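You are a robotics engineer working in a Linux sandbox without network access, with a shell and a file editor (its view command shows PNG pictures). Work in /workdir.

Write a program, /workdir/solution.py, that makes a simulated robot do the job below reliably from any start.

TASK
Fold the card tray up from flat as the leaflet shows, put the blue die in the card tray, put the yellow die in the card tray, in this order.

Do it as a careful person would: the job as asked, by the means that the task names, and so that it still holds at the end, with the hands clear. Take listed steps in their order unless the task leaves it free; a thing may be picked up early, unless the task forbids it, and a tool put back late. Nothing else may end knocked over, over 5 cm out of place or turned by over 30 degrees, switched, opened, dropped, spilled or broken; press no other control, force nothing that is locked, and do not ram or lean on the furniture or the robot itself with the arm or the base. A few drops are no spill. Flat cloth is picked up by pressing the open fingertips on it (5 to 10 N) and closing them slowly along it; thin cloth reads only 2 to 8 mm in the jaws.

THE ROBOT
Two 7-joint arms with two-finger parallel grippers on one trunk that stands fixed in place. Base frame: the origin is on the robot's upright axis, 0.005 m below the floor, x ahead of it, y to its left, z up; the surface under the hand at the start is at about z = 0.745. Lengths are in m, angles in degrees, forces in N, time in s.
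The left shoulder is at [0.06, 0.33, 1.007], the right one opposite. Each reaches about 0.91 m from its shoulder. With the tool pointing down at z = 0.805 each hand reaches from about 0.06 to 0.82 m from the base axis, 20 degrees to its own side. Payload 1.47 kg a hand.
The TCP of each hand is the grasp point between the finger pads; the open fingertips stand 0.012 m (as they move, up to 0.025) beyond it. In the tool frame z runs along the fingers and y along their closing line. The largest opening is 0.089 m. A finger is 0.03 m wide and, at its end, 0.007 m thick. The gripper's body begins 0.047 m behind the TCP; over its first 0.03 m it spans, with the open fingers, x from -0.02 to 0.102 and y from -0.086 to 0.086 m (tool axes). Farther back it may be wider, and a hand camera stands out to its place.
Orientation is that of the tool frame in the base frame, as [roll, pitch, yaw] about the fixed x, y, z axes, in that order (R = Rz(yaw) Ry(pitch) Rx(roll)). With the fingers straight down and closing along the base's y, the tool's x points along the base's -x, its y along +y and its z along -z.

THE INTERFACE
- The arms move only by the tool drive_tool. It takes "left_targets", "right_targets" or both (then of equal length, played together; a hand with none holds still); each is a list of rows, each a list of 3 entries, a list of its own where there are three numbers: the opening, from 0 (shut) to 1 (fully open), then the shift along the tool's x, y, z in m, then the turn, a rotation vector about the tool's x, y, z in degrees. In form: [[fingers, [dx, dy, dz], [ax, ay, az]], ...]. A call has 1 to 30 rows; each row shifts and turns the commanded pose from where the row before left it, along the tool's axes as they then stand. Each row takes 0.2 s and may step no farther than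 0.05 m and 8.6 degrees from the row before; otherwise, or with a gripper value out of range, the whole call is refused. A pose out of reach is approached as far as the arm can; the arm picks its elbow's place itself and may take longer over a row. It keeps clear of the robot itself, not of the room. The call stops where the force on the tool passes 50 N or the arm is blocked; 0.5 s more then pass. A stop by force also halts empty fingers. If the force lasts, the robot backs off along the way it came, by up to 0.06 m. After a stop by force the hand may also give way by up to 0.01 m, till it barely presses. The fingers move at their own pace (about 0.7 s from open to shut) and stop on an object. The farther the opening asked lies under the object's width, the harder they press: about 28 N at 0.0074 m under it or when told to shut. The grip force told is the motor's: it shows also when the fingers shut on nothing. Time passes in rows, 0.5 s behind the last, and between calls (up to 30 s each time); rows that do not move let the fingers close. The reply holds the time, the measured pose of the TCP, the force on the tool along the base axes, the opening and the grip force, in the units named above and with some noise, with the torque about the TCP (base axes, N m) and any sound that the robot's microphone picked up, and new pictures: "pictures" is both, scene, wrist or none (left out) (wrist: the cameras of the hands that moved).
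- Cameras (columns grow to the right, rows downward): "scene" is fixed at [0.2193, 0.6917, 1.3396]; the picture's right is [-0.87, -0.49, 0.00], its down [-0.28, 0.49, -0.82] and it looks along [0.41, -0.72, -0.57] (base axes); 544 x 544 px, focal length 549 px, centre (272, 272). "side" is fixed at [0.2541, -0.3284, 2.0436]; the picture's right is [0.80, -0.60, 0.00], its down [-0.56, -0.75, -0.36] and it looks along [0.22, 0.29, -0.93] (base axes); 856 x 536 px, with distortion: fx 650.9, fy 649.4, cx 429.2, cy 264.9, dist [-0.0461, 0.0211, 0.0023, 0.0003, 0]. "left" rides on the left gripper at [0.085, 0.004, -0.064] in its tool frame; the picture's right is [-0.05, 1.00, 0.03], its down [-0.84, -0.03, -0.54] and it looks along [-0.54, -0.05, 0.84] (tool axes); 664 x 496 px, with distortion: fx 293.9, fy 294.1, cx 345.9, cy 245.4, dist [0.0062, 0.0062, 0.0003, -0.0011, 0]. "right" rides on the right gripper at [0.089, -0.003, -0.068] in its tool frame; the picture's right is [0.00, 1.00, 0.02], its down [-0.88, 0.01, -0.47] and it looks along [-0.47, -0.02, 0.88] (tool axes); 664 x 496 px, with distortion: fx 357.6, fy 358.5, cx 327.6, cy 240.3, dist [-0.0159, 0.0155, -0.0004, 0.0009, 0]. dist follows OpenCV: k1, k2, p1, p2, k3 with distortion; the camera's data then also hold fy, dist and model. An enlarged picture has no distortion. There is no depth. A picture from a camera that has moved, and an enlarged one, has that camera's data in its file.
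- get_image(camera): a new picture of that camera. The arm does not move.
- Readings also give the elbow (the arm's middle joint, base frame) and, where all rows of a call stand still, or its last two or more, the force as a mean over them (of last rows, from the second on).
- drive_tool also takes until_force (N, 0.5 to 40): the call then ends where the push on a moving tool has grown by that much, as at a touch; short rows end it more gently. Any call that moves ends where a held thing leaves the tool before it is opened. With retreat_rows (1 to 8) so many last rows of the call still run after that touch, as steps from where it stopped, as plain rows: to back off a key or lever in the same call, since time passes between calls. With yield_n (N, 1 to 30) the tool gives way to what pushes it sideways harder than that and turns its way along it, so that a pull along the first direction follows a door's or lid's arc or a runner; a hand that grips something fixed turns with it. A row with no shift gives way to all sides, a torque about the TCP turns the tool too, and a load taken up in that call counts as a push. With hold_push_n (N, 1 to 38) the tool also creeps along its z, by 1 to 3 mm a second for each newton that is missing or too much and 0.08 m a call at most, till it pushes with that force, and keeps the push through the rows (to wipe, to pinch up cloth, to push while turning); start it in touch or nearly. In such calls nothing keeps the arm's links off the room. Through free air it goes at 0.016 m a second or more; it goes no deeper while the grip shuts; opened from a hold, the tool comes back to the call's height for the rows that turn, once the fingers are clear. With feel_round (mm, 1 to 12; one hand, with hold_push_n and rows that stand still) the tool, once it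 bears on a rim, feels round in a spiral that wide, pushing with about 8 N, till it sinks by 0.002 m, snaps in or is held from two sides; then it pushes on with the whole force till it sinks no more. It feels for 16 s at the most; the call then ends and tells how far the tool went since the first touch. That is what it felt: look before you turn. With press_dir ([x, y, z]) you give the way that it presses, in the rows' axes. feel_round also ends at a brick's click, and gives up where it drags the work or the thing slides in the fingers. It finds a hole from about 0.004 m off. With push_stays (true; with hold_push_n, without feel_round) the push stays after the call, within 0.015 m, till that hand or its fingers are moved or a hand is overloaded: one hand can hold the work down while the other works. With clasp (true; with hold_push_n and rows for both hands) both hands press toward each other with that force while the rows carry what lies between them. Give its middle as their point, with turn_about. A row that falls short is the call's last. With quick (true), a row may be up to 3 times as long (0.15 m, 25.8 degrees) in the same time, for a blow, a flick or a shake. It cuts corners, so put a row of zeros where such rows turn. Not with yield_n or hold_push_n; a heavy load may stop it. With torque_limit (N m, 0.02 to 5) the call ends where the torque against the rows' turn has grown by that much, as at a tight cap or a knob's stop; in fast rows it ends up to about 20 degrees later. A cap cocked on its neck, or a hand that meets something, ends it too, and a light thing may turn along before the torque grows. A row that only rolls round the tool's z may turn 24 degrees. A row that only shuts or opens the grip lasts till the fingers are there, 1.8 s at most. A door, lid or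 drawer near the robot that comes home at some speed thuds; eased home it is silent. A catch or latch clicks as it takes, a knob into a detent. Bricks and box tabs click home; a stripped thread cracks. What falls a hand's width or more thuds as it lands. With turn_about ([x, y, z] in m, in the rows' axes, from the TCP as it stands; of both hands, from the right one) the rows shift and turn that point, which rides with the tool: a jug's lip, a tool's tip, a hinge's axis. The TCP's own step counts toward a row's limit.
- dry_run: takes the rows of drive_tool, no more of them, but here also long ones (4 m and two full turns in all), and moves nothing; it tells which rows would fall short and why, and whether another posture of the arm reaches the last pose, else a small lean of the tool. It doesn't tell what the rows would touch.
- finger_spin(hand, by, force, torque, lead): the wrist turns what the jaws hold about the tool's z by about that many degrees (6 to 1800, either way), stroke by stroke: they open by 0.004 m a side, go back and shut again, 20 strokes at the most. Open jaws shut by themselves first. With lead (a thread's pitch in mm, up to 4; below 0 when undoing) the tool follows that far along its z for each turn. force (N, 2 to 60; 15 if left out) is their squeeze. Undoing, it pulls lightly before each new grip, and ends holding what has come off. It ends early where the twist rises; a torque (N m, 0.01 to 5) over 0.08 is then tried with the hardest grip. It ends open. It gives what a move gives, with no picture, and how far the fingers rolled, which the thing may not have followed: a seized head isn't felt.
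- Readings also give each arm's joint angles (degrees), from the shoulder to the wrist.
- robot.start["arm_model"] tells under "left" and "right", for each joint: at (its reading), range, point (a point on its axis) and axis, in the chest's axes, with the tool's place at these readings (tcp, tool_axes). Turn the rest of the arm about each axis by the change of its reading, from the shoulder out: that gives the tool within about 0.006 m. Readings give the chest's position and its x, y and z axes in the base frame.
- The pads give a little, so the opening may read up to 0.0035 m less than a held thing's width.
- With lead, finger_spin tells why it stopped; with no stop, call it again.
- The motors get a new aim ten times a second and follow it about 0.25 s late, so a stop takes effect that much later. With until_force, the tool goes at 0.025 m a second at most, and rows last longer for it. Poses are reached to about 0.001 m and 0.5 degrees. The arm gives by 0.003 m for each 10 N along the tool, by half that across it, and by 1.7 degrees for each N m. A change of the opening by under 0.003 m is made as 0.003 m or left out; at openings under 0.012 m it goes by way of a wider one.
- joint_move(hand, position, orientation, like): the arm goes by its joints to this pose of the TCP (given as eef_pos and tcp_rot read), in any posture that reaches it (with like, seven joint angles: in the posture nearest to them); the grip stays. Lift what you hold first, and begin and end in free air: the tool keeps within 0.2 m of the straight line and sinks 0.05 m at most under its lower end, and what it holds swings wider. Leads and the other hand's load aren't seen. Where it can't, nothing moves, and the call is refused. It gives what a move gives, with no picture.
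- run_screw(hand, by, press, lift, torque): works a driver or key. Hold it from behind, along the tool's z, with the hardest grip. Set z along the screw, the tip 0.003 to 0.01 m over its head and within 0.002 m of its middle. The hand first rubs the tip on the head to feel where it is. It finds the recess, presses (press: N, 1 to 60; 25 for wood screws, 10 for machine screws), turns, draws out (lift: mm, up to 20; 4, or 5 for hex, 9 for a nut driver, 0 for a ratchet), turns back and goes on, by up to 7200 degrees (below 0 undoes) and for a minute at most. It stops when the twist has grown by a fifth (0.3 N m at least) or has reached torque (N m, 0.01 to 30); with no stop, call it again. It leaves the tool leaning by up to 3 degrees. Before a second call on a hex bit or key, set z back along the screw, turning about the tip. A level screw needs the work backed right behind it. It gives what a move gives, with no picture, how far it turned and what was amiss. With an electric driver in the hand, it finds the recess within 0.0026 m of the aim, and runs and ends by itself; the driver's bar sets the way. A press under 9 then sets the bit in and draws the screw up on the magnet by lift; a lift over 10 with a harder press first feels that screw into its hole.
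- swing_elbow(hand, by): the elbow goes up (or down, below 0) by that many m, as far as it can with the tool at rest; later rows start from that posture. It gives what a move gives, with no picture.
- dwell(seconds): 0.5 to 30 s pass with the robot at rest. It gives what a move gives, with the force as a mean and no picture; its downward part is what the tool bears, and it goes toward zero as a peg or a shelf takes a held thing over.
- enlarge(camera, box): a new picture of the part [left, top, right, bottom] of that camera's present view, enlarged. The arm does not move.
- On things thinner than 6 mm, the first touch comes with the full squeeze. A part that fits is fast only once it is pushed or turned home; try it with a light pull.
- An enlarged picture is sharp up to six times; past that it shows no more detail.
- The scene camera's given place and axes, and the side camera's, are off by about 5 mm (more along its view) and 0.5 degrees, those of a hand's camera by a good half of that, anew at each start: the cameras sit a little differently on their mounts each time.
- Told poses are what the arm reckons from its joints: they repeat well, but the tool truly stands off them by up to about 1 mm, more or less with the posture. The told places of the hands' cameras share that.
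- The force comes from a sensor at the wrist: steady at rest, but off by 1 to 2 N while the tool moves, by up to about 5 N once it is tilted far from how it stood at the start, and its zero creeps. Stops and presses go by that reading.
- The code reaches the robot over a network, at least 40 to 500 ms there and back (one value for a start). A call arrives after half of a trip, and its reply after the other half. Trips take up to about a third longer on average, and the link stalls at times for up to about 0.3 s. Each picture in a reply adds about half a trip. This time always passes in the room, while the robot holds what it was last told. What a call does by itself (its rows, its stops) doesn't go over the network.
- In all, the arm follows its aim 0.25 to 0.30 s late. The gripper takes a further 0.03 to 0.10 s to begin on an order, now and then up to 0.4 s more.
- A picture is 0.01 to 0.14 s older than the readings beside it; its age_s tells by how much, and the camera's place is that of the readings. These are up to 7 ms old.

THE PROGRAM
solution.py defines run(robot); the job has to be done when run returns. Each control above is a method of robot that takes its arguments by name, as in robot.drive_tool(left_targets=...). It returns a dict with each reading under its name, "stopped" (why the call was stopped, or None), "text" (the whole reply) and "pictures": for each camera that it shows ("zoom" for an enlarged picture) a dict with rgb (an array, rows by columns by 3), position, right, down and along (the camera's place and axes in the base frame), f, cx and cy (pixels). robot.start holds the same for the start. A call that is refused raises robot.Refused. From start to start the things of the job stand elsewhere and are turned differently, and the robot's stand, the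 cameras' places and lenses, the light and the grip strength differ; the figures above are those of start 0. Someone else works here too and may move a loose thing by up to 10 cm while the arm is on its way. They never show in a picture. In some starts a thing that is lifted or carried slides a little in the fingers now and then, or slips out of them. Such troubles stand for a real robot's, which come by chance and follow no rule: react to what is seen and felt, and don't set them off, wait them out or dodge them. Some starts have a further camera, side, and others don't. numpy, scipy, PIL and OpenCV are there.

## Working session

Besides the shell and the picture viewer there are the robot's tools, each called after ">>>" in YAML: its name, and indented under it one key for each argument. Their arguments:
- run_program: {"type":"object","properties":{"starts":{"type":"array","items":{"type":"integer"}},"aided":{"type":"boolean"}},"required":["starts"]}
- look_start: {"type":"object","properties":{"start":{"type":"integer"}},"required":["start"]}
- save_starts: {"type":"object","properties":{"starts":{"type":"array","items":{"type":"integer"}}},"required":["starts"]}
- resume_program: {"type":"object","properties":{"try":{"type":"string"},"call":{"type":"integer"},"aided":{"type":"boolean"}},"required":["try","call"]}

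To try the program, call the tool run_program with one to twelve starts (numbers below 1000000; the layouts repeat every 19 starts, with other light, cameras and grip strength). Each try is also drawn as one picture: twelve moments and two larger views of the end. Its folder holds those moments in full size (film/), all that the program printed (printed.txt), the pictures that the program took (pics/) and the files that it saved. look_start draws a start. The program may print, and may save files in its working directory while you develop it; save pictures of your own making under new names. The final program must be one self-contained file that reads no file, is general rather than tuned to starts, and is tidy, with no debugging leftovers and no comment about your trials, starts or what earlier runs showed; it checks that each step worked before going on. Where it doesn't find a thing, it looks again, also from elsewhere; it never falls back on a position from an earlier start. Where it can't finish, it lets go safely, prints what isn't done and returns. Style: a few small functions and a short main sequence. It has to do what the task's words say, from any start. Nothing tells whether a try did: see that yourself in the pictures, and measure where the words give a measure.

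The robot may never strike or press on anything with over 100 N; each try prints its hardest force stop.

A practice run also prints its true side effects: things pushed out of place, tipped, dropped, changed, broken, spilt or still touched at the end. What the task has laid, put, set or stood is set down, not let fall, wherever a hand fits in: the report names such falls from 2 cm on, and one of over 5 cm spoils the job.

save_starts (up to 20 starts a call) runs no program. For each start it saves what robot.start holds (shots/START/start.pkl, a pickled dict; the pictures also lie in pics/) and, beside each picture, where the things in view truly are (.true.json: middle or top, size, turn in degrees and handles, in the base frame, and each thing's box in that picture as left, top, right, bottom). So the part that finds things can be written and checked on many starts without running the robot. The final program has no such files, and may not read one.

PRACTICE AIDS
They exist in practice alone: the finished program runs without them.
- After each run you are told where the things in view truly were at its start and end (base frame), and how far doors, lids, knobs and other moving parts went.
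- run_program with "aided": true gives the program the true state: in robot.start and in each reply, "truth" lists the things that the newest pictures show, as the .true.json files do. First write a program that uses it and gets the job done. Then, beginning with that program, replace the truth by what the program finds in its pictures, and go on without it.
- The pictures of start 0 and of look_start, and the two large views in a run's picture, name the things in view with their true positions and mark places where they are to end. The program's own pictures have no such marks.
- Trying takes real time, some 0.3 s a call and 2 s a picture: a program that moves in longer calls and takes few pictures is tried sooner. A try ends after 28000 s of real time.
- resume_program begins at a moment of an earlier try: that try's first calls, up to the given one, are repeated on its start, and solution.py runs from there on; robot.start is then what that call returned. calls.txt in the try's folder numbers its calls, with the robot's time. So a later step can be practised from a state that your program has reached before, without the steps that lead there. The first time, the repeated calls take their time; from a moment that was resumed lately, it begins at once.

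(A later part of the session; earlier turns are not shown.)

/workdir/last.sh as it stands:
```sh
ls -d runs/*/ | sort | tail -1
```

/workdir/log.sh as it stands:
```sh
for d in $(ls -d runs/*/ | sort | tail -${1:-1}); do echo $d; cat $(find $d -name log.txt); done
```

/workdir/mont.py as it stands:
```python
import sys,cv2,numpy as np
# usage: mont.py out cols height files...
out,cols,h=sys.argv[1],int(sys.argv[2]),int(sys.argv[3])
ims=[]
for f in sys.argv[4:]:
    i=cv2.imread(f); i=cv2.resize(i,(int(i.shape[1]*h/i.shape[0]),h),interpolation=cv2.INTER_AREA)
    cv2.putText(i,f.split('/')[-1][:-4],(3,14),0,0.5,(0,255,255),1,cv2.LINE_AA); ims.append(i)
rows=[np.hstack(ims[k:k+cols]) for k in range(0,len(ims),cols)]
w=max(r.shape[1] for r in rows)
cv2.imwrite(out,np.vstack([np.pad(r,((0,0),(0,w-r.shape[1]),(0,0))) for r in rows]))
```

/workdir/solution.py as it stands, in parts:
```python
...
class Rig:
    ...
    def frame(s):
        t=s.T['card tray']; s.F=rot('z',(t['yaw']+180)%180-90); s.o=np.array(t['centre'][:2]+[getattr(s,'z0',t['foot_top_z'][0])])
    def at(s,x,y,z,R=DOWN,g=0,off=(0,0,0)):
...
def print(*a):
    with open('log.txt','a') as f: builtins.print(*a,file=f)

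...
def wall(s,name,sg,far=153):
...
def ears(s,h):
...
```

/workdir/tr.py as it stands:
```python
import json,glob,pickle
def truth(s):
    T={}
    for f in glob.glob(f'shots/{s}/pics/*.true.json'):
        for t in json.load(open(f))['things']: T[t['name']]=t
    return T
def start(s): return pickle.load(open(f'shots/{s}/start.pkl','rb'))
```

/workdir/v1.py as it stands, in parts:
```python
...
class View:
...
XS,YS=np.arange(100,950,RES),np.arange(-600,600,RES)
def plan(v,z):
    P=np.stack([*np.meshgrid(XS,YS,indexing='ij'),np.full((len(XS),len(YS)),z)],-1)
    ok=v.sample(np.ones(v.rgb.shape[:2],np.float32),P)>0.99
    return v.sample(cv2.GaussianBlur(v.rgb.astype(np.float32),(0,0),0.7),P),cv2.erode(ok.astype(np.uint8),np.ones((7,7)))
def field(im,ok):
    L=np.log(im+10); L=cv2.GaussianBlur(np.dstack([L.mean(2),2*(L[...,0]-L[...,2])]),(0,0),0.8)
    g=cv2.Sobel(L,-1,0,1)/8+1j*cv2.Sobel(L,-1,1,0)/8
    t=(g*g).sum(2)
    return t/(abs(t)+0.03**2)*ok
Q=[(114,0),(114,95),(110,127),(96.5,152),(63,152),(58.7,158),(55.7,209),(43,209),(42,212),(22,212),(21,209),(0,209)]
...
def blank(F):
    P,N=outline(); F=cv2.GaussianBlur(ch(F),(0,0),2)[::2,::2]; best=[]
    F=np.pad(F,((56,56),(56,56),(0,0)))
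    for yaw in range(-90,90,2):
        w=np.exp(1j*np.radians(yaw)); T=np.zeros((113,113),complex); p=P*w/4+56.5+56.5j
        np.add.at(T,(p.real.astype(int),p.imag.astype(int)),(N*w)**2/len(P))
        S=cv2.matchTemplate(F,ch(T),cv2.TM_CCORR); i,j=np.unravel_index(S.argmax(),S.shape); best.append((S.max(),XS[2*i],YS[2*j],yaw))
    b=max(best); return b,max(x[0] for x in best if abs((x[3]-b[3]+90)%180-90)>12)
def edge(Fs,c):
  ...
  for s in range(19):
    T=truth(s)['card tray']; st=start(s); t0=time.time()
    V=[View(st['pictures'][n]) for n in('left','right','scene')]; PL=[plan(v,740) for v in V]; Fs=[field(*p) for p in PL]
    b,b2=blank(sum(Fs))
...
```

View /tmp/m.png

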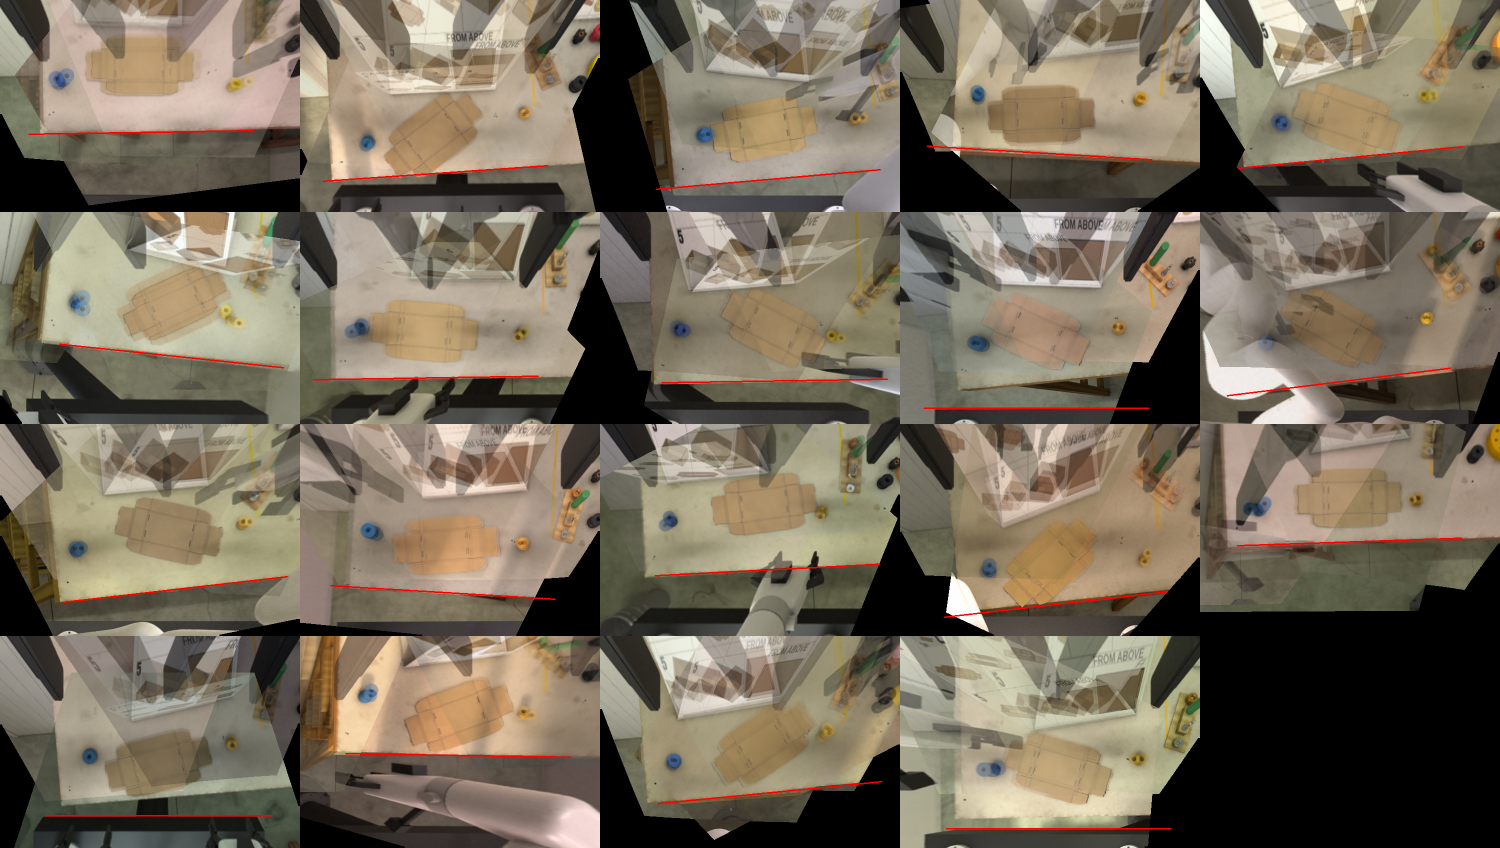

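```bash
cd /workdir && cat > p1_base.py <<'E'
"""Fold the card tray up from flat, then put the blue and the yellow die in it.

Lengths are in mm, angles in degrees, forces in N.  The tray's frame has its
origin on the table under the middle of the floor, x across the tray away
from the robot, y along it to the left and z up.
"""
from collections import namedtuple
from functools import partial

import cv2
import numpy as np
from scipy.optimize import least_squares
from scipy.spatial.transform import Rotation


def rot(axes, angles):
    return Rotation.from_euler(axes, angles, degrees=True).as_matrix()


def cos(angle):
    return np.cos(np.radians(angle))


def sin(angle):
    return np.sin(np.radians(angle))


SIDE = {'left': 1, 'right': -1}
WALL = {'front': -1, 'back': 1}
OTHER = {'left': 'right', 'right': 'left'}
DOWN = np.diag([-1.0, 1.0, -1.0])
# Leaning outward like this, a hand's camera looks straight down.
SLANT = {hand: rot('zx', [90 * s, -30 * s]) @ DOWN for hand, s in SIDE.items()}
SPAN = 88.7  # full opening of the jaws
SHUT = 0.03  # opening at which the fingers serve as one
GIVE = 0.7  # sideways give of an arm, mm per N

Pose = namedtuple('Pose', 'tcp turn opening')


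class Failed(Exception):
    """A step did not come out as it should."""


# ------------------------------------------------------------------ arms

def finger_length(opening):
    """How far the fingertips stand beyond the TCP."""
    return np.sqrt(55 ** 2 - (35.465 - (1 - opening) * 44.3) ** 2) - 30.04


def tip_pose(point, turn, opening, corner=0):
    """The pose with the fingertips, or their corner along tool x, at point."""
    return Pose(point - turn @ [corner, 0, finger_length(opening)], turn, opening)


def difference(start, goal):
    """Shift and rotation vector from start to goal, in the tool's axes."""
    turn = Rotation.from_matrix(start.turn.T @ goal.turn).as_rotvec(degrees=True)
    return start.turn.T @ (goal.tcp - start.tcp), turn


def rows_between(start, goal, step):
    shift, turn = difference(start, goal)
    return max(np.linalg.norm(shift) / step, np.linalg.norm(turn) / 8)


def blend(start, goal, share):
    turn = Rotation.from_rotvec(difference(start, goal)[1] * share, degrees=True)
    return Pose(start.tcp + (goal.tcp - start.tcp) * share,
                start.turn @ turn.as_matrix(), goal.opening)


class Arms:
    """Drives the hands through poses given in the base frame."""

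    def __init__(self, robot):
        self.robot = robot
        self.reply = robot.start
        self.aim = {hand: self.pose(hand) for hand in SIDE}

    def pose(self, hand):
        return Pose(np.array(self.reply[hand + '_eef_pos']) * 1000,
                    rot('xyz', self.reply[hand + '_tcp_rot']),
                    np.clip(self.gap(hand) / SPAN, 0, 1))

    def gap(self, hand):
        return self.reply[hand + '_opening'] * 1000

    def force(self, hand):
        return np.array(self.reply[hand + '_ft_force'])

    def tip(self, hand, corner=0):
        tcp, turn, opening = self.pose(hand)
        return tcp + turn @ [corner, 0, finger_length(opening)]

    def sync(self, *hands):
        for hand in hands:
            self.aim[hand] = self.pose(hand)._replace(opening=self.aim[hand].opening)

    def shifted(self, hand, shift):
        return self.aim[hand]._replace(tcp=self.aim[hand].tcp + shift)

    def play(self, paths, step=40, **options):
        """Move the hands together along their paths; True if a touch ended it."""
        track = [[self.aim[hand] for hand in paths]]
        for goals in zip(*paths.values()):
            legs = list(zip(track[-1], goals))
            count = int(max(rows_between(*leg, step) for leg in legs)) + 1
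            track += [[blend(*leg, (k + 1) / count) for leg in legs] for k in range(count)]
        while len(track) > 1:
            rows = {}
            for hand, poses in zip(paths, zip(*track[:31])):
                rows[hand + '_targets'] = [
                    [float(goal.opening), *np.array(difference(start, goal)).tolist()]
                    for start, goal in zip(poses, poses[1:])]
                self.aim[hand] = poses[-1]
            self.reply = self.robot.drive_tool(**rows, **options)
            if self.reply['stopped']:
                return self.after_stop(list(paths), track[1:], step, options)
            track = track[30:]
        return False

    def after_stop(self, hands, track, step, options):
        why = self.reply['stopped']
        self.sync(*hands)
        if 'as much as' in why:
            return True
        if 'left the tool' not in why:
            raise Failed(why)
        # This stop also comes when a hand merely ceases to press: go on.
        reached = np.argmin([sum(rows_between(self.aim[hand], pose, step)
                                 for hand, pose in zip(hands, row)) for row in track[:30]])
        return self.play(dict(zip(hands, zip(*track[reached:]))), step, **options)

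    def move(self, hand, *poses, **options):
        return self.play({hand: poses}, **options)

    def touch(self, hand, pose, force, step=2):
        if not self.move(hand, pose, step=step, until_force=force):
            raise Failed('the %s hand felt nothing where it should have' % hand)

    def press(self, hand, force, shift=(0, 0, 0)):
        """Keep a hand that is in touch pressing down, shifted sideways a little."""
        _, turn, opening = self.aim[hand]
        rows = [[opening, (turn.T @ shift * share).tolist(), [0, 0, 0]]
                for share in (1 / 3, 1 / 3, 1 / 3, 0, 0, 0)]
        self.reply = self.robot.drive_tool(
            **{hand + '_targets': rows}, hold_push_n=force, push_stays=True,
            press_dir=(-turn[2]).tolist())
        self.sync(hand)
        if self.reply['stopped']:
            raise Failed(self.reply['stopped'])

    def rise(self, hand, height):
        """Ease off whatever the hand touches and lift its tips to that height."""
        if self.tip(hand)[2] < height - 20:
            self.move(hand, self.shifted(hand, [0, 0, 18]), step=5)
            self.move(hand, self.shifted(hand, [0, 0, height - self.tip(hand)[2]]))

    def wait(self, seconds):
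        self.reply = self.robot.dwell(seconds=seconds)


E
cat > p2_tray.py <<'E'
# ------------------------------------------------------------------ tray

class Tray:
    """Where the tray lies and how far each of its creases is bent."""

    def __init__(self, x, y, z, yaw):
        self.origin = np.array([x, y, z], float)
        self.yaw = yaw
        self.bend = {}

    def point(self, point):
        return self.origin + np.dot(point, rot('z', self.yaw).T)

    def pose(self, point, turn=DOWN, opening=SHUT, corner=0):
        return tip_pose(self.point(point), rot('z', self.yaw) @ turn, opening, corner)


E
cat > p4_fold.py <<'E'
# ------------------------------------------------------------------ folding

def parked(tray, hand):
    return tray.pose([0, 190 * SIDE[hand], 140], SLANT[hand], 0.4)


def drag(job, goal, grips):
    """Slide the tray to goal, square to the robot, under lightly pressing fingers."""
    arms, tray = job.arms, job.tray

    def spot(hand, z, share=0):
        place = tray.origin + np.append(goal - tray.origin[:2], 0) * share
        point = place + rot('z', tray.yaw * (1 - share)) @ [0, grips[hand], z]
        return tip_pose(point, SLANT[hand], SHUT, -16)

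    arms.play({hand: [spot(hand, 130)] * 3 + [spot(hand, 22)] if hand in grips
               else [parked(tray, hand)] * 4 for hand in SIDE})
    for hand in grips:
        arms.touch(hand, spot(hand, -20), 4)
    heights = {hand: arms.tip(hand, -16)[2] - tray.origin[2] for hand in grips}
    arms.play({hand: [spot(hand, heights[hand] - 6, share) for share in np.linspace(0, 1, 7)]
               for hand in grips}, step=6)
    arms.play({hand: [arms.shifted(hand, [0, 0, 18])] for hand in grips}, step=5)
    tray.origin = np.append(goal, tray.origin[2] + np.mean(list(heights.values())) - 3)
    tray.yaw = 0 if len(grips) > 1 else tray.yaw


def pin(job, hand, y, lean=0):
    """Hold the floor down, leaning along x by that force against the other hand."""
    arms, tray = job.arms, job.tray

    def spot(z):
        return tray.pose([-8 * np.sign(lean), y * SIDE[hand], z], SLANT[hand], 0.16)

    arms.play({hand: [spot(120), spot(120), spot(18)],
               OTHER[hand]: [parked(tray, OTHER[hand])] * 3})
    rest = arms.force(hand)
    arms.touch(hand, spot(-5), 4)
    arms.press(hand, 28)
    for _ in range(2):
        excess = (arms.force(hand) - rest + [lean, 0, 0]) * [1, 1, 0]
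        if np.linalg.norm(excess) > 2:
            arms.press(hand, 28, 0.6 * excess)
            job.strain[hand] = job.strain.get(hand, 0) + 0.6 * excess


def pushing(tray, yaw, side, opening, first, second=None, y=0, pitch=-1.5):
    """The pose that pushes a flap inward with the sides of both fingers.

    first and second are each finger's distance from the tray's middle and height.
    """
    second = second or first
    out, up = np.subtract(first, second) / (opening * SPAN + 7)
    skew = np.degrees([-np.arcsin(side * out), np.arcsin(up / np.sqrt(1 - out ** 2))])
    turn = rot('z', yaw) @ rot('yzx', [side * pitch, *skew]) @ DOWN
    out, z = np.add(first, second) / 2
    return tray.pose(rot('z', yaw) @ [side * out, y, z], turn, opening, 16 * side)


def catch_edge(arms, hand, pose, edge, force, lift):
    """Get under a flat flap: one finger rubs its edge up, the other slips below.

    Returns how far the hand has to aim beyond the edge to keep that force on it.
    """
    inward = pose((0, 0)).tcp - pose((1, 0)).tcp
    lag, out = 3.5, edge + 5
    arms.move(hand, pose((out + 3, 90)), pose((out + 3, 25)), pose((out, 4), (out + lag, 6)))
    rest = arms.force(hand)

    def missing():
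        return force + inward @ (arms.force(hand) - rest)

    arms.touch(hand, pose((out, -5), (out + lag, -3)), 2, step=1)
    z = (arms.aim[hand].tcp - pose((out, 0), (out + lag, 2)).tcp)[2] - 0.8
    out = edge - force * GIVE
    for _ in range(3):
        arms.move(hand, pose((out, z), (out + lag, z + 2.5)), step=4)
        out -= missing() * GIVE
        if missing() < force / 4:
            break
    out -= 1
    arms.move(hand, pose((out, z + lift), (out + lag, z + 2.5)), step=3)
    out -= missing() * GIVE
    z += (arms.aim[hand].tcp - arms.pose(hand).tcp)[2]
    arms.move(hand, pose((out, z + lift), (out + lag, z + 2.5)),
              pose((out - 0.5, z + lift), (out - 0.5, z + 2.5)),
              pose((out - 0.5 + lag, z + lift), (out - 1, z + 4)),
              pose((out - 1 + lag, z + lift + 1), (out - 1.5, z + 7)), step=3)
    return edge - out + 1.5 + np.clip(missing() * GIVE, 0, 3)


def lift_wall(job, wall):
    """Raise a long wall off the table."""
    arms, side = job.arms, WALL[wall]
    y = 35 if wall == 'front' else -10
    pose = partial(pushing, job.tray, 0, side, 0.45, y=y)
    pin(job, 'left', 45, 5 * side)
    arms.move('right', pose((125, 110), y=-150))
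    ahead = catch_edge(arms, 'right', pose, 114, 9, 9)
    for angle, y in (20, y), (35, y), (50, y), (65, y / 2 - 15), (75, -35):
        out, z = 61.5 + 52 * cos(angle) - ahead, min(38, 52 * sin(angle) - 3)
        arms.move('right', pose((out + 3, z + 2), (out, z), y=y), step=6)
    arms.move('right', pose((55, 40), y=-45), pose((112, 40), y=-45), step=8)
    arms.move('right', pose((112, 90), y=-80), pose((60, 120), y=-170))


def bend_wall(job, wall, far):
    """Bend a raised long wall over to that angle and let it spring back."""
    arms, side = job.arms, WALL[wall]
    pose = partial(pushing, job.tray, 0, side, 0.45, y=-45)

    def arc(*angles):
        return [pose((61.5 + 52 * cos(angle), min(40, 52 * sin(angle) - 5)) if angle < 90
                     else (61.5 + 40 * cos(angle), 1.5 + 40 * sin(angle))) for angle in angles]

    now = job.tray.bend[wall]
    pin(job, 'left', 45, 5 * side)
    arms.move('right', pose((120, 110), y=-150), pose((120, 90)),
              pose((120, min(40, 52 * sin(now - 8) - 5))))
    arms.move('right', *arc(*np.linspace(now - 8, far, 9)), step=7)
    arms.wait(10)
    arms.move('right', *arc(*np.linspace(far, 70, 7)), pose((105, 45)), step=5)
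    arms.move('right', pose((105, 90), y=-80), pose((60, 120), y=-170))


def fold_ear(job, hand, wall):
    """Sweep an ear round into the tray, well past square."""
    arms, tray = job.arms, job.tray
    mirror = np.array([WALL[wall], SIDE[hand], 1])

    def sweep(angle, z=12):
        x = 65 - 34 * sin(angle) + 1.5 * cos(angle) + 16 * np.clip(2 * cos(angle), -1, 1)
        y = 95 + 34 * cos(angle) + 1.5 * sin(angle) + 9 * np.clip(3 * sin(angle), 0, 1)
        return tray.pose(mirror * [x, y, z])

    pin(job, OTHER[hand], 46)
    arms.move(hand, *(tray.pose(mirror * [120, 110, z]) for z in (90, 12)))
    for angle in 0, 60, 115:
        arms.move(hand, sweep(angle), sweep(angle + 30), step=8)
    arms.wait(5)
    arms.move(hand, sweep(120), sweep(90), sweep(70), sweep(70, 90), step=15)


def lift_end(job, hand):
    """Raise an end flap and fold it against the ears."""
    arms = job.arms
    pose = partial(pushing, job.tray, 90 * SIDE[hand], 1, 0.62)
    pin(job, OTHER[hand], 42)
    catch_edge(arms, hand, pose, 212, 4, 12)
    for out, z, pitch in ((206, 22, 0), (196, 42, 10), (175, 62, 20),
                          (145, 72, 25), (120, 70, 25), (95, 70, 25)):
        arms.move(hand, pose((out, z), pitch=pitch), step=8)
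    arms.wait(3)
    arms.move(hand, pose((170, 70), pitch=25), pose((210, 80), pitch=25), step=20)


def straddling(tray, hand, inner, outer):
    """The pose with the two pads' tips at these (y, z) across an end wall."""
    out, up = np.subtract(outer, inner)
    y, z = np.add(inner, outer) / 2
    turn = rot('x', SIDE[hand] * np.degrees(np.arctan2(up, out))) @ DOWN
    return tray.pose([0, SIDE[hand] * y, z], turn, np.hypot(out, up) / SPAN)


def roll_end(job, hand):
    """Roll an end flap over the ears and press its tabs into their slots.

    One finger curls the inner wall down while the other backs the outer wall.
    """
    arms, tray, side = job.arms, job.tray, SIDE[hand]
    pose = partial(straddling, tray, hand)
    pin(job, OTHER[hand], 34)
    if tray.bend[hand, 'top'] + tray.bend[hand, 'inner'] < 60:
        over = (200, 75), (165, 78), (137, 93), (108, 100), (84, 96), (74, 85)
    else:
        over = (200, 72), (110, 72), (88, 74)
    over = [pose((y, z), (y + 29, z - 34)) for y, z in ((215, 130), *over)]
    arms.move(hand, *over[:2])
    arms.move(hand, *over[2:], pose((69, 77), (104, 46)), pose((67, 67), (103, 42)), step=5)
    for stroke in ([(66, 57, 102, 37)], [(66, 48, 101, 32)],
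                   [(66, 39, 100.5, 28), (69, 30, 100, 24), (75, 23, 100, 21)],
                   [(81, 22, 100, 22), (86, 23.5, 100, 23.5)]):
        arms.move(hand, *(pose(tips[:2], tips[2:]) for tips in stroke), step=5)
    arms.move(hand, *[tray.pose([0, 94.6 * side, 24.5], DOWN, 0)] * 3)
    gap = arms.gap(hand)
    if gap < 12:
        arms.move(hand, tray.pose([0, 102 * side, 21], DOWN, 0))
        arms.move(hand, *(tray.pose([0, y * side, z], DOWN, 0.16)
                          for y, z in ((107, 20), (108, 10), (95, 14))), step=4)
    arms.move(hand, *[tray.pose([0, 95 * side, 20], DOWN, min(1, (gap + 22) / SPAN))] * 3)
    arms.rise(hand, tray.origin[2] + 110)
    if gap > 12:
        raise Failed('the inner wall did not come down')
    arms.move(hand, *(tray.pose([0, 95 * side, z]) for z in (110, 110, 64)))
    arms.touch(hand, tray.pose([0, 95 * side, 48]), 3)
    arms.move(hand, arms.shifted(hand, [0, 0, -14]), step=2)


E
cat > x1.py <<'E'
# aided scaffolding: truth in place of vision, pictures taken for later
import builtins,pickle
def log(*a):
    with open('log.txt','a') as f: builtins.print(*a,file=f)
def trace(*a):
    with open('trace.txt','a') as f: builtins.print(*a,file=f)
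np.set_printoptions(suppress=True,linewidth=200)
KEYS={**{w:w+' wall' for w in WALL},**{(h,w):h+' '+w+' ear' for h in SIDE for w in WALL},**{(h,k):h+' '+n for h in SIDE for k,n in(('outer','outer wall'),('top','wall top'),('inner','inner wall'))}}
class Spy:
    def __init__(s,r): s.r=r; s.start=r.start; s.Refused=r.Refused; s.T={}; s.n=0; s.job=None; s.note(r.start,'start')
    def angles(s): return ' '.join('%.0f'%s.T[n]['now']+(' |' if i in(1,5,8) else '') if n in s.T else '-' for i,n in enumerate(KEYS.values()))
    def note(s,r,name):
        for t in r.get('truth',[]): s.T[t['name'].replace('card tray ','')]=t
        if s.job and s.job.tray and 'left_eef_pos' in r:
            a=Arms.__new__(Arms); a.reply=r; t=s.job.tray; F=rot('z',t.yaw); f=lambda v,k=0:','.join('%.*f'%(k,x) for x in v); c=s.T.get('card tray')
            trace(s.n,'t%.0f'%r['time_s'],*[h[0].upper()+' '+f(F.T@(a.tip(h)-t.origin))+' f '+f(F.T@a.force(h))+' g%.0f'%a.gap(h)+' e'+f(a.pose(h).tcp-s.job.arms.aim[h].tcp) for h in SIDE],'[',s.angles(),']',c and f(F.T@(np.array(c['centre'])*1000-t.origin))+' %.0f'%((c['yaw']+180)%180-90),(r['stopped'] or '')[:30],*[l for l in r['text'].split('\n') if 'heard' in l])
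        return r
    def __getattr__(s,name):
        def call(**k):
            s.n+=1; return s.note(getattr(s.r,name)(**k),name)
        return call
E
cat > x2.py <<'E'
class Job:
    def __init__(s,robot): s.spy=robot; s.arms=Arms(robot); s.tray=None; s.strain={}; robot.job=s; s.k=0
def snap(job,poses,tag):
    job.arms.play({h:[p] for h,p in poses.items()})
    job.arms.play({h:[p] for h,p in poses.items()},pictures='wrist'); job.arms.sync(*poses)
    pickle.dump(dict(tag=tag,call=job.spy.n,truth=job.spy.T,z=job.tray and job.tray.origin[2]),open('snap%03d.pkl'%job.spy.n,'wb'))
    return [View(job.arms.reply['pictures'][h]) for h in poses]
def learn(job):
    T=job.spy.T; t=T['card tray']
    if job.tray is None: job.tray=Tray(0,0,t['foot_top_z'][0]*1000,0)
    job.tray.origin[:2]=np.array(t['centre'][:2])*1000; job.tray.yaw=(t['yaw']+180)%180-90
    job.tray.bend={k:T[n]['now'] if n in T else 0 for k,n in KEYS.items()}
    job.dice={n:np.array(T[n+' die']['centre'])*1000 for n in('blue','yellow') if n+' die' in T}
def clear(job,worker='right'):
    arms=job.arms; z=job.tray.origin[2]+125
    arms.rise(worker,z); arms.move(worker,parked(job.tray,worker))
    h=OTHER[worker]
    if h in job.strain: arms.move(h,arms.shifted(h,[0,0,18]-job.strain.pop(h)),step=5)
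    arms.rise(h,z)
def look(job,tag=''):
    snap(job,{h:job.tray.pose([0,95*s,150],SLANT[h],1) for h,s in SIDE.items()},'look'); learn(job)
    log(job.spy.n,tag,job.tray.origin.round(1),job.tray.yaw,job.spy.angles())
def place(job,margin,end=None):
    lo=job.dice['yellow'][1]+(285 if end=='right' else 245); hi=job.dice['blue'][1]-(290 if end=='left' else 250)
    y=min(max(-35,lo),hi) if end!='right' else max(min(-35,hi),lo)
    e=job.edge(y)
    return np.array([np.clip(500,e+margin,e+160),y])
def room(job,margin,end=None):
    g=place(job,margin,end)
    if np.abs(g-job.tray.origin[:2]).max()>12: drag(job,g,{'left':14}); clear(job); look(job,'slide %s'%g.round())
def until(job,key,least,hand,op,*a,tries=3):
    for k in range(tries):
        if job.tray.bend[key]>=least: return
        try: op(job,*a)
        except Failed as e: log('   failed:',str(e)[:100])
        clear(job,hand); look(job,op.__name__+str(a))
    if job.tray.bend[key]<least-8: raise Failed(str(key))
def run(robot):
    job=Job(Spy(robot)); job.spy.note(robot.start,'')
    V=snap(job,{h:tip_pose(np.array([470+30*s,230*s,1040]),SLANT[h],1) for h,s in SIDE.items()},'survey'); learn(job)
    V+=[View(robot.start['pictures'][n]) for n in('left','right','scene')]
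    Fs=[field(*plan(v,740)) for v in V]; b,b2=blank(sum(Fs[:2]))
    w=np.exp(1j*np.radians(b[3])); G=(XS[:,None]+1j*YS-complex(b[1],b[2]))/w; out=(abs(G.real)>126)|(abs(G.imag)>225)
    e,e2=edge([F*out for F in Fs],b[1:3]); log('blank',np.round(b,2),round(b2,2),job.tray.origin,job.tray.yaw,'edge',np.round(e,2),np.round(e2,2))
    job.edge=lambda y:b[1]+(e[1]-(y-b[2])*sin(e[2]))/cos(e[2])
    try:
        g=place(job,135); drag(job,g,{'left':130,'right':-130}); clear(job); look(job,'drag %s'%g.round())
        snap(job,{h:job.tray.pose([-110,110*s,210],DOWN,1) for h,s in SIDE.items()},'cal'); look(job)
        for w in WALL:
            room(job,135 if w=='front' else 88)
            until(job,w,25,'right',lift_wall,w); until(job,w,78,'right',bend_wall,w,158 if w=='back' else 154)
        for h in SIDE:
            for w in WALL: until(job,(h,w),75,h,fold_ear,h,w)
        for h in SIDE:
            room(job,88,h); until(job,(h,'outer'),35,h,lift_end,h)
        for h in SIDE:
            for w in WALL: until(job,w,85,'right',bend_wall,w,104,tries=1)
            until(job,(h,'inner'),80,h,roll_end,h)
    except Failed as e: log('FAILED',e)
    for h,n in(('left','blue'),('right','yellow')):
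        snap(job,{h:tip_pose(job.dice[n]+[0,29*SIDE[h],130],SLANT[h],1)},n)
    log('t',job.arms.reply['time_s'])
E
(cat p1_base.py p2_tray.py; sed -n '/^class View/,/^if __name__/p' v1.py | head -n -1; cat p4_fold.py x1.py x2.py) > solution.py; python -c "
import solution as s, numpy as np
print(s.SLANT['left']-s.rot('x',-30)@s.rot('z',90)@s.DOWN)"
```

```text
[[ 0.  0.  0.]
 [ 0. -0. -0.]
 [ 0. -0. -0.]]
```

>>> run_program:
  starts: [16]
  aided: true

```text
start 16: the program crashed; ended at 0 s after 1 calls; force stops 0; side effects: none; picture: runs/030_start16/film.png
truly, at the start (base frame, m): card tray middle [0.634, -0.039, 0.736], turned -70.0 degrees; blue die middle [0.71, 0.342, 0.747], turned 121.0 degrees; card tray inside top [0.638, -0.038, 0.738], turned -70.0 degrees; yellow die middle [0.638, -0.297, 0.746], turned -105.0 degrees; card tray right front ear middle [0.593, -0.183, 0.736], turned to 0.0 degrees (shut 90.0, open 0.0); card tray right inner wall middle [0.696, -0.213, 0.736], turned to 0.0 degrees (shut 90.0, open 0.0); card tray right wall top middle [0.686, -0.185, 0.736], turned to 0.0 degrees (shut 90.0, open 0.0); card tray right outer wall middle [0.676, -0.157, 0.736], turned to 0.0 degrees (shut 90.0, open 0.0); card tray front wall middle [0.551, -0.069, 0.736], turned to 0.0 degrees (shut 90.0, open 0.0); card tray right back ear middle [0.757, -0.125, 0.736], turned to 0.0 degrees (shut 90.0, open 0.0); thick washer middle [0.827, -0.458, 0.745], turned -40.0 degrees; roller pin middle [0.862, -0.417, 0.76], turned -40.0 degrees; bar stop middle [0.902, -0.37, 0.771], turned -40.0 degrees; card tray back wall middle [0.717, -0.01, 0.736], turned to 0.0 degrees (shut 90.0, open 0.0); pin holder middle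 [0.882, -0.393, 0.743], turned -40.0 degrees; forming die middle [0.794, -0.555, 0.746], turned -85.0 degrees
truly, at the end (base frame, m): card tray middle [0.634, -0.039, 0.736], turned -70.0 degrees; blue die middle [0.71, 0.342, 0.747], turned 121.0 degrees; card tray inside top [0.638, -0.038, 0.738], turned -70.0 degrees; yellow die middle [0.638, -0.297, 0.746], turned -105.0 degrees; card tray right front ear middle [0.593, -0.183, 0.736], turned to 0.0 degrees (shut 90.0, open 0.0); card tray right inner wall middle [0.696, -0.213, 0.736], turned to 0.0 degrees (shut 90.0, open 0.0); card tray right wall top middle [0.686, -0.185, 0.736], turned to 0.0 degrees (shut 90.0, open 0.0); card tray right outer wall middle [0.676, -0.157, 0.736], turned to 0.0 degrees (shut 90.0, open 0.0); card tray front wall middle [0.551, -0.069, 0.736], turned to 0.0 degrees (shut 90.0, open 0.0); card tray right back ear middle [0.757, -0.125, 0.736], turned to 0.0 degrees (shut 90.0, open 0.0); thick washer middle [0.827, -0.458, 0.745], turned -40.0 degrees; roller pin middle [0.862, -0.417, 0.76], turned -40.0 degrees; bar stop middle [0.902, -0.37, 0.771], turned -40.0 degrees; card tray back wall middle [0.717, -0.01, 0.736], turned to 0.0 degrees (shut 90.0, open 0.0); pin holder middle [0.882, -0.393, 0.743], turned -40.0 degrees; forming die middle [0.794, -0.555, 0.746], turned -85.0 degrees
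truly, parts that move: card tray right front ear turns from 90 (shut) to 0 (open) degrees: 0 at the start, 0 to 0 on the way, 0 at the end; card tray right inner wall turns from 90 (shut) to 0 (open) degrees: 0 at the start, 0 to 0 on the way, 0 at the end; card tray right wall top turns from 90 (shut) to 0 (open) degrees: 0 at the start, 0 to 0 on the way, 0 at the end; card tray right outer wall turns from 90 (shut) to 0 (open) degrees: 0 at the start, 0 to 0 on the way, 0 at the end; card tray front wall turns from 90 (shut) to 0 (open) degrees: 0 at the start, 0 to 0 on the way, 0 at the end; card tray right back ear turns from 90 (shut) to 0 (open) degrees: 0 at the start, 0 to 0 on the way, 0 at the end; card tray back wall turns from 90 (shut) to 0 (open) degrees: 0 at the start, 0 to 0 on the way, 0 at the end
Traceback (most recent call last):
  File "solution.py", line 488, in run
    V=snap(job,{h:tip_pose(np.array([470+30*s,230*s,1040]),SLANT[h],1) for h,s in SIDE.items()},'survey'); learn(job)
  File "solution.py", line 452, in snap
    job.arms.play({h:[p] for h,p in poses.items()})
    ~~~~~~~~~~~~~^^^^^^^^^^^^^^^^^^^^^^^^^^^^^^^^^^
  File "solution.py", line 118, in play
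    self.reply = self.robot.drive_tool(**rows, **options)
                 ~~~~~~~~~~~~~~~~~~~~~^^^^^^^^^^^^^^^^^^^
  File "solution.py", line 447, in call
    s.n+=1; return s.note(getattr(s.r,name)(**k),name)
                          ~~~~~~~~~~~~~~~~~^^^^^
Refused: -4.566666666666658 is not a number from -1.5 to 1.5
```

```bash
cd /workdir; sh log.sh
```

```text
runs/030_start16/
```

```bash
cd /workdir && python - <<'E'
s=open('p1_base.py').read()
s=s.replace('''                rows[hand + '_targets'] = [
                    [float(goal.opening), *np.array(difference(start, goal)).tolist()]
                    for start, goal in zip(poses, poses[1:])]
''','''                rows[hand + '_targets'] = list(map(as_row, poses, poses[1:]))
''')
s=s.replace('''def rows_between(''','''def as_row(start, goal):
    shift, turn = difference(start, goal)
    return [float(goal.opening), (shift / 1000).tolist(), turn.tolist()]


def rows_between(''')
open('p1_base.py','w').write(s)
E
cat > mock.py <<'E'
import sys,os,json,numpy as np
from scipy.spatial.transform import Rotation as R
from tr import *
class Robot:
    class Refused(Exception): pass
    def __init__(s,n):
        s.start=start(n); s.start['truth']=list(truth(n).values()); s.r=dict(s.start); s.k=0
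    def drive_tool(s,**k):
        json.dumps(k); s.r=r=dict(s.r); s.k+=1
        for h in('left','right'):
            p=np.array(r[h+'_eef_pos']); Q=R.from_euler('xyz',r[h+'_tcp_rot'],degrees=True); rows=k.get(h+'_targets',[]); assert len(rows)<=30
            for g,d,a in rows:
                assert np.linalg.norm(d)<=.05 and np.linalg.norm(a)<=8.6 and 0<=g<=1
                p=p+Q.apply(d); Q=Q*R.from_rotvec(a,degrees=True); r[h+'_opening']=g*.0887
            r[h+'_eef_pos']=p.tolist(); r[h+'_tcp_rot']=Q.as_euler('xyz',degrees=True).tolist()
        r['stopped']='as much as' if 'until_force' in k else None
        return r
    def dwell(s,**k): return s.r
    def get_image(s,**k): return s.r
if __name__=='__main__':
    r=Robot(3); sys.path.insert(0,'/workdir'); import solution as S; os.makedirs('/tmp/mock',exist_ok=True); os.chdir('/tmp/mock'); os.system('rm -f *')
    u=S.until
    def until(job,key,least,*a,tries=1):
        try: u(job,key,least,*a,tries=1)
        except S.Failed: pass
    S.until=until; S.run(r); print('ok',r.k)
E
cat > b1.sh <<'E'
(cat p1_base.py p2_tray.py; sed -n '/^class View/,/^if __name__/p' v1.py | head -n -1; cat p4_fold.py x1.py x2.py) > solution.py; python mock.py
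E
sh b1.sh; tail -2 /tmp/mock/log.txt; tail -1 /tmp/mock/trace.txt
```

```text
18  [494.  32. 713.] 2.0 0 0 | 0 0 0 0 | 0 0 0 | 0 0 0
27 slide [496. -35.] [494.  32. 690.] 2.0 0 0 | 0 0 0 0 | 0 0 0 | 0 0 0
30 t0 L 8,45,-5 f 0,0,0 g14 e0,0,0 R -0,-190,140 f 0,0,0 g35 e0,0,0 [ 0 0 | 0 0 0 0 | 0 0 0 | 0 0 0 ] 0,0,48 2 Traceback (most recent call last):
  File "/workdir/mock.py", line 26, in <module>
    S.until=until; S.run(r); print('ok',r.k)
                   ~~~~~^^^
  File "/workdir/solution.py", line 502, in run
    until(job,w,25,'right',lift_wall,w); until(job,w,78,'right',bend_wall,w,158 if w=='back' else 154)
    ~~~~~^^^^^^^^^^^^^^^^^^^^^^^^^^^^^^
  File "/workdir/mock.py", line 24, in until
    try: u(job,key,least,*a,tries=1)
         ~^^^^^^^^^^^^^^^^^^^^^^^^^^
  File "/workdir/solution.py", line 485, in until
    try: op(job,*a)
         ~~^^^^^^^^
  File "/workdir/solution.py", line 329, in lift_wall
    pin(job, 'left', 45, 5 * side)
    ~~~^^^^^^^^^^^^^^^^^^^^^^^^^^^
  File "/workdir/solution.py", line 275, in pin
    arms.press(hand, 28, 0.6 * excess)
    ~~~~~~~~~~^^^^^^^^^^^^^^^^^^^^^^^^
  File "/workdir/solution.py", line 151, in press
    self.reply = self.robot.drive_tool(
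                 ~~~~~~~~~~~~~~~~~~~~~^
        **{hand + '_targets': rows}, hold_push_n=force, push_stays=True,
        ^^^^^^^^^^^^^^^^^^^^^^^^^^^^^^^^^^^^^^^^^^^^^^^^^^^^^^^^^^^^^^^^
        press_dir=(-turn[2]).tolist())
        ^^^^^^^^^^^^^^^^^^^^^^^^^^^^^^
  File "/workdir/solution.py", line 450, in call
    s.n+=1; return s.note(getattr(s.r,name)(**k),name)
                          ~~~~~~~~~~~~~~~~~^^^^^
  File "/workdir/mock.py", line 13, in drive_tool
    assert np.linalg.norm(d)<=.05 and np.linalg.norm(a)<=8.6 and 0<=g<=1
           ^^^^^^^^^^^^^^^^^^^^^^^^^^^^^^^^^^^^^^^^^^^^^^^^^^^^^^^^^^^^^
AssertionError
```

```bash
cd /workdir && sed -i 's|(turn.T @ shift \* share).tolist()|(turn.T @ shift * share / 1000).tolist()|' p1_base.py && sh b1.sh
```

```text
ok 360
```

>>> run_program:
  starts: [16]
  aided: true

```text
start 16: the program ran to its end; ended at 17 s after 8 calls; force stops 0; side effects: none; picture: runs/031_start16/film.png
truly, at the start (base frame, m): card tray middle [0.634, -0.039, 0.736], turned -70.0 degrees; blue die middle [0.71, 0.342, 0.747], turned 121.0 degrees; card tray inside top [0.638, -0.038, 0.738], turned -70.0 degrees; yellow die middle [0.638, -0.297, 0.746], turned -105.0 degrees; card tray right front ear middle [0.593, -0.183, 0.736], turned to 0.0 degrees (shut 90.0, open 0.0); card tray right inner wall middle [0.696, -0.213, 0.736], turned to 0.0 degrees (shut 90.0, open 0.0); card tray right wall top middle [0.686, -0.185, 0.736], turned to 0.0 degrees (shut 90.0, open 0.0); card tray right outer wall middle [0.676, -0.157, 0.736], turned to 0.0 degrees (shut 90.0, open 0.0); card tray front wall middle [0.551, -0.069, 0.736], turned to 0.0 degrees (shut 90.0, open 0.0); card tray right back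 ear middle [0.757, -0.125, 0.736], turned to 0.0 degrees (shut 90.0, open 0.0); thick washer middle [0.827, -0.458, 0.745], turned -40.0 degrees; roller pin middle [0.862, -0.417, 0.76], turned -40.0 degrees; bar stop middle [0.902, -0.37, 0.771], turned -40.0 degrees; card tray back wall middle [0.717, -0.01, 0.736], turned to 0.0 degrees (shut 90.0, open 0.0); pin holder middle [0.882, -0.393, 0.743], turned -40.0 degrees; forming die middle [0.794, -0.555, 0.746], turned -85.0 degrees
truly, at the end (base frame, m): card tray middle [0.634, -0.039, 0.736], turned -70.0 degrees; blue die middle [0.71, 0.342, 0.747], turned 121.0 degrees; card tray inside top [0.638, -0.038, 0.738], turned -70.0 degrees; yellow die middle [0.638, -0.297, 0.746], turned -105.0 degrees; card tray left inner wall middle [0.572, 0.134, 0.736], turned to 0.0 degrees (shut 90.0, open 0.0); card tray left wall top middle [0.582, 0.107, 0.736], turned to 0.0 degrees (shut 90.0, open 0.0); card tray left outer wall middle [0.592, 0.079, 0.736], turned to 0.0 degrees (shut 90.0, open 0.0); card tray left back ear middle [0.675, 0.105, 0.736], turned to 0.0 degrees (shut 90.0, open 0.0); card tray left front ear middle [0.511, 0.047, 0.736], turned to 0.0 degrees (shut 90.0, open 0.0)
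truly, parts that move: card tray right front ear turns from 90 (shut) to 0 (open) degrees: 0 at the start, 0 to 0 on the way, 0 at the end; card tray right inner wall turns from 90 (shut) to 0 (open) degrees: 0 at the start, 0 to 0 on the way, 0 at the end; card tray right wall top turns from 90 (shut) to 0 (open) degrees: 0 at the start, 0 to 0 on the way, 0 at the end; card tray right outer wall turns from 90 (shut) to 0 (open) degrees: 0 at the start, 0 to 0 on the way, 0 at the end; card tray front wall turns from 90 (shut) to 0 (open) degrees: 0 at the start, 0 to 0 on the way, 0 at the end; card tray right back ear turns from 90 (shut) to 0 (open) degrees: 0 at the start, 0 to 0 on the way, 0 at the end; card tray back wall turns from 90 (shut) to 0 (open) degrees: 0 at the start, 0 to 0 on the way, 0 at the end; card tray left inner wall turns from 90 (shut) to 0 (open) degrees: 0 at the start, 0 to 0 on the way, 0 at the end
```

```bash
cd /workdir; sh log.sh
```

```text
runs/031_start16/
blank [  0.81 636.   -40.    20.  ] 0.25 [634. -39. 735.] 20.0 edge [   0.38 -164.     -1.  ] [   0.08 -242.    -11.5 ]
FAILED the left hand felt nothing where it should have
t 16.8
```

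```bash
cd /workdir && d=$(sh last.sh); cat $(find $d -name trace.txt); ls $d $d/pics; python mont.py /tmp/a.png 2 380 $d/pics/00[2-9]*.png
```

```text
3 t8 L -6,430,281 f -0,-0,0 g4 e-106,290,252 R -201,-133,263 f -0,-0,-0 g2 e-186,-83,234 [ 0 0 | 0 0 0 0 | 0 0 0 | 0 0 0 ] 0,0,1 20 
4 t12 L 1,432,240 f -0,-0,0 g4 e-100,294,253 R -201,-133,263 f -0,-0,-0 g2 e-186,-83,234 [ 0 0 | 0 0 0 0 | 0 0 0 | 0 0 0 ] 0,0,1 20 
5 t13 L 5,436,251 f 0,-0,1 g89 e-219,-1,110 R -201,-133,263 f 0,0,-0 g2 e-186,-83,234 [ 0 0 | 0 0 0 0 | 0 0 0 | 0 0 0 ] 0,0,1 20 
6 t14 L 5,435,252 f -0,-0,0 g89 e-219,-1,110 R -201,-133,263 f 0,0,0 g2 e-186,-83,234 [ 0 0 | 0 0 0 0 | 0 0 0 | 0 0 0 ] 0,0,1 20 
7 t16 L 5,435,252 f -0,-0,0 g89 e-0,0,-0 R -252,-298,389 f 0,0,-0 g89 e-138,-78,249 [ 0 0 | 0 0 0 0 | 0 0 0 | 0 0 0 ] 0,0,1 20 
8 t17 L 5,435,252 f -1,-0,0 g89 e0,0,-0 R -252,-298,389 f 0,0,-0 g89 e-138,-78,249 [ 0 0 | 0 0 0 0 | 0 0 0 | 0 0 0 ] 0,0,1 20 
runs/031_start16/:
calls.txt
film
film.png
log.txt
pics
printed.txt
snap002.pkl
snap006.pkl
snap008.pkl
solution.py
trace.txt

runs/031_start16//pics:
000_left.json
000_left.png
000_right.json
000_right.png
000_scene.json
000_scene.png
000_side.json
000_side.png
002_left.json
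002_left.png
002_right.json
002_right.png
008_left.json
008_left.png
010_right.json
010_right.png
```

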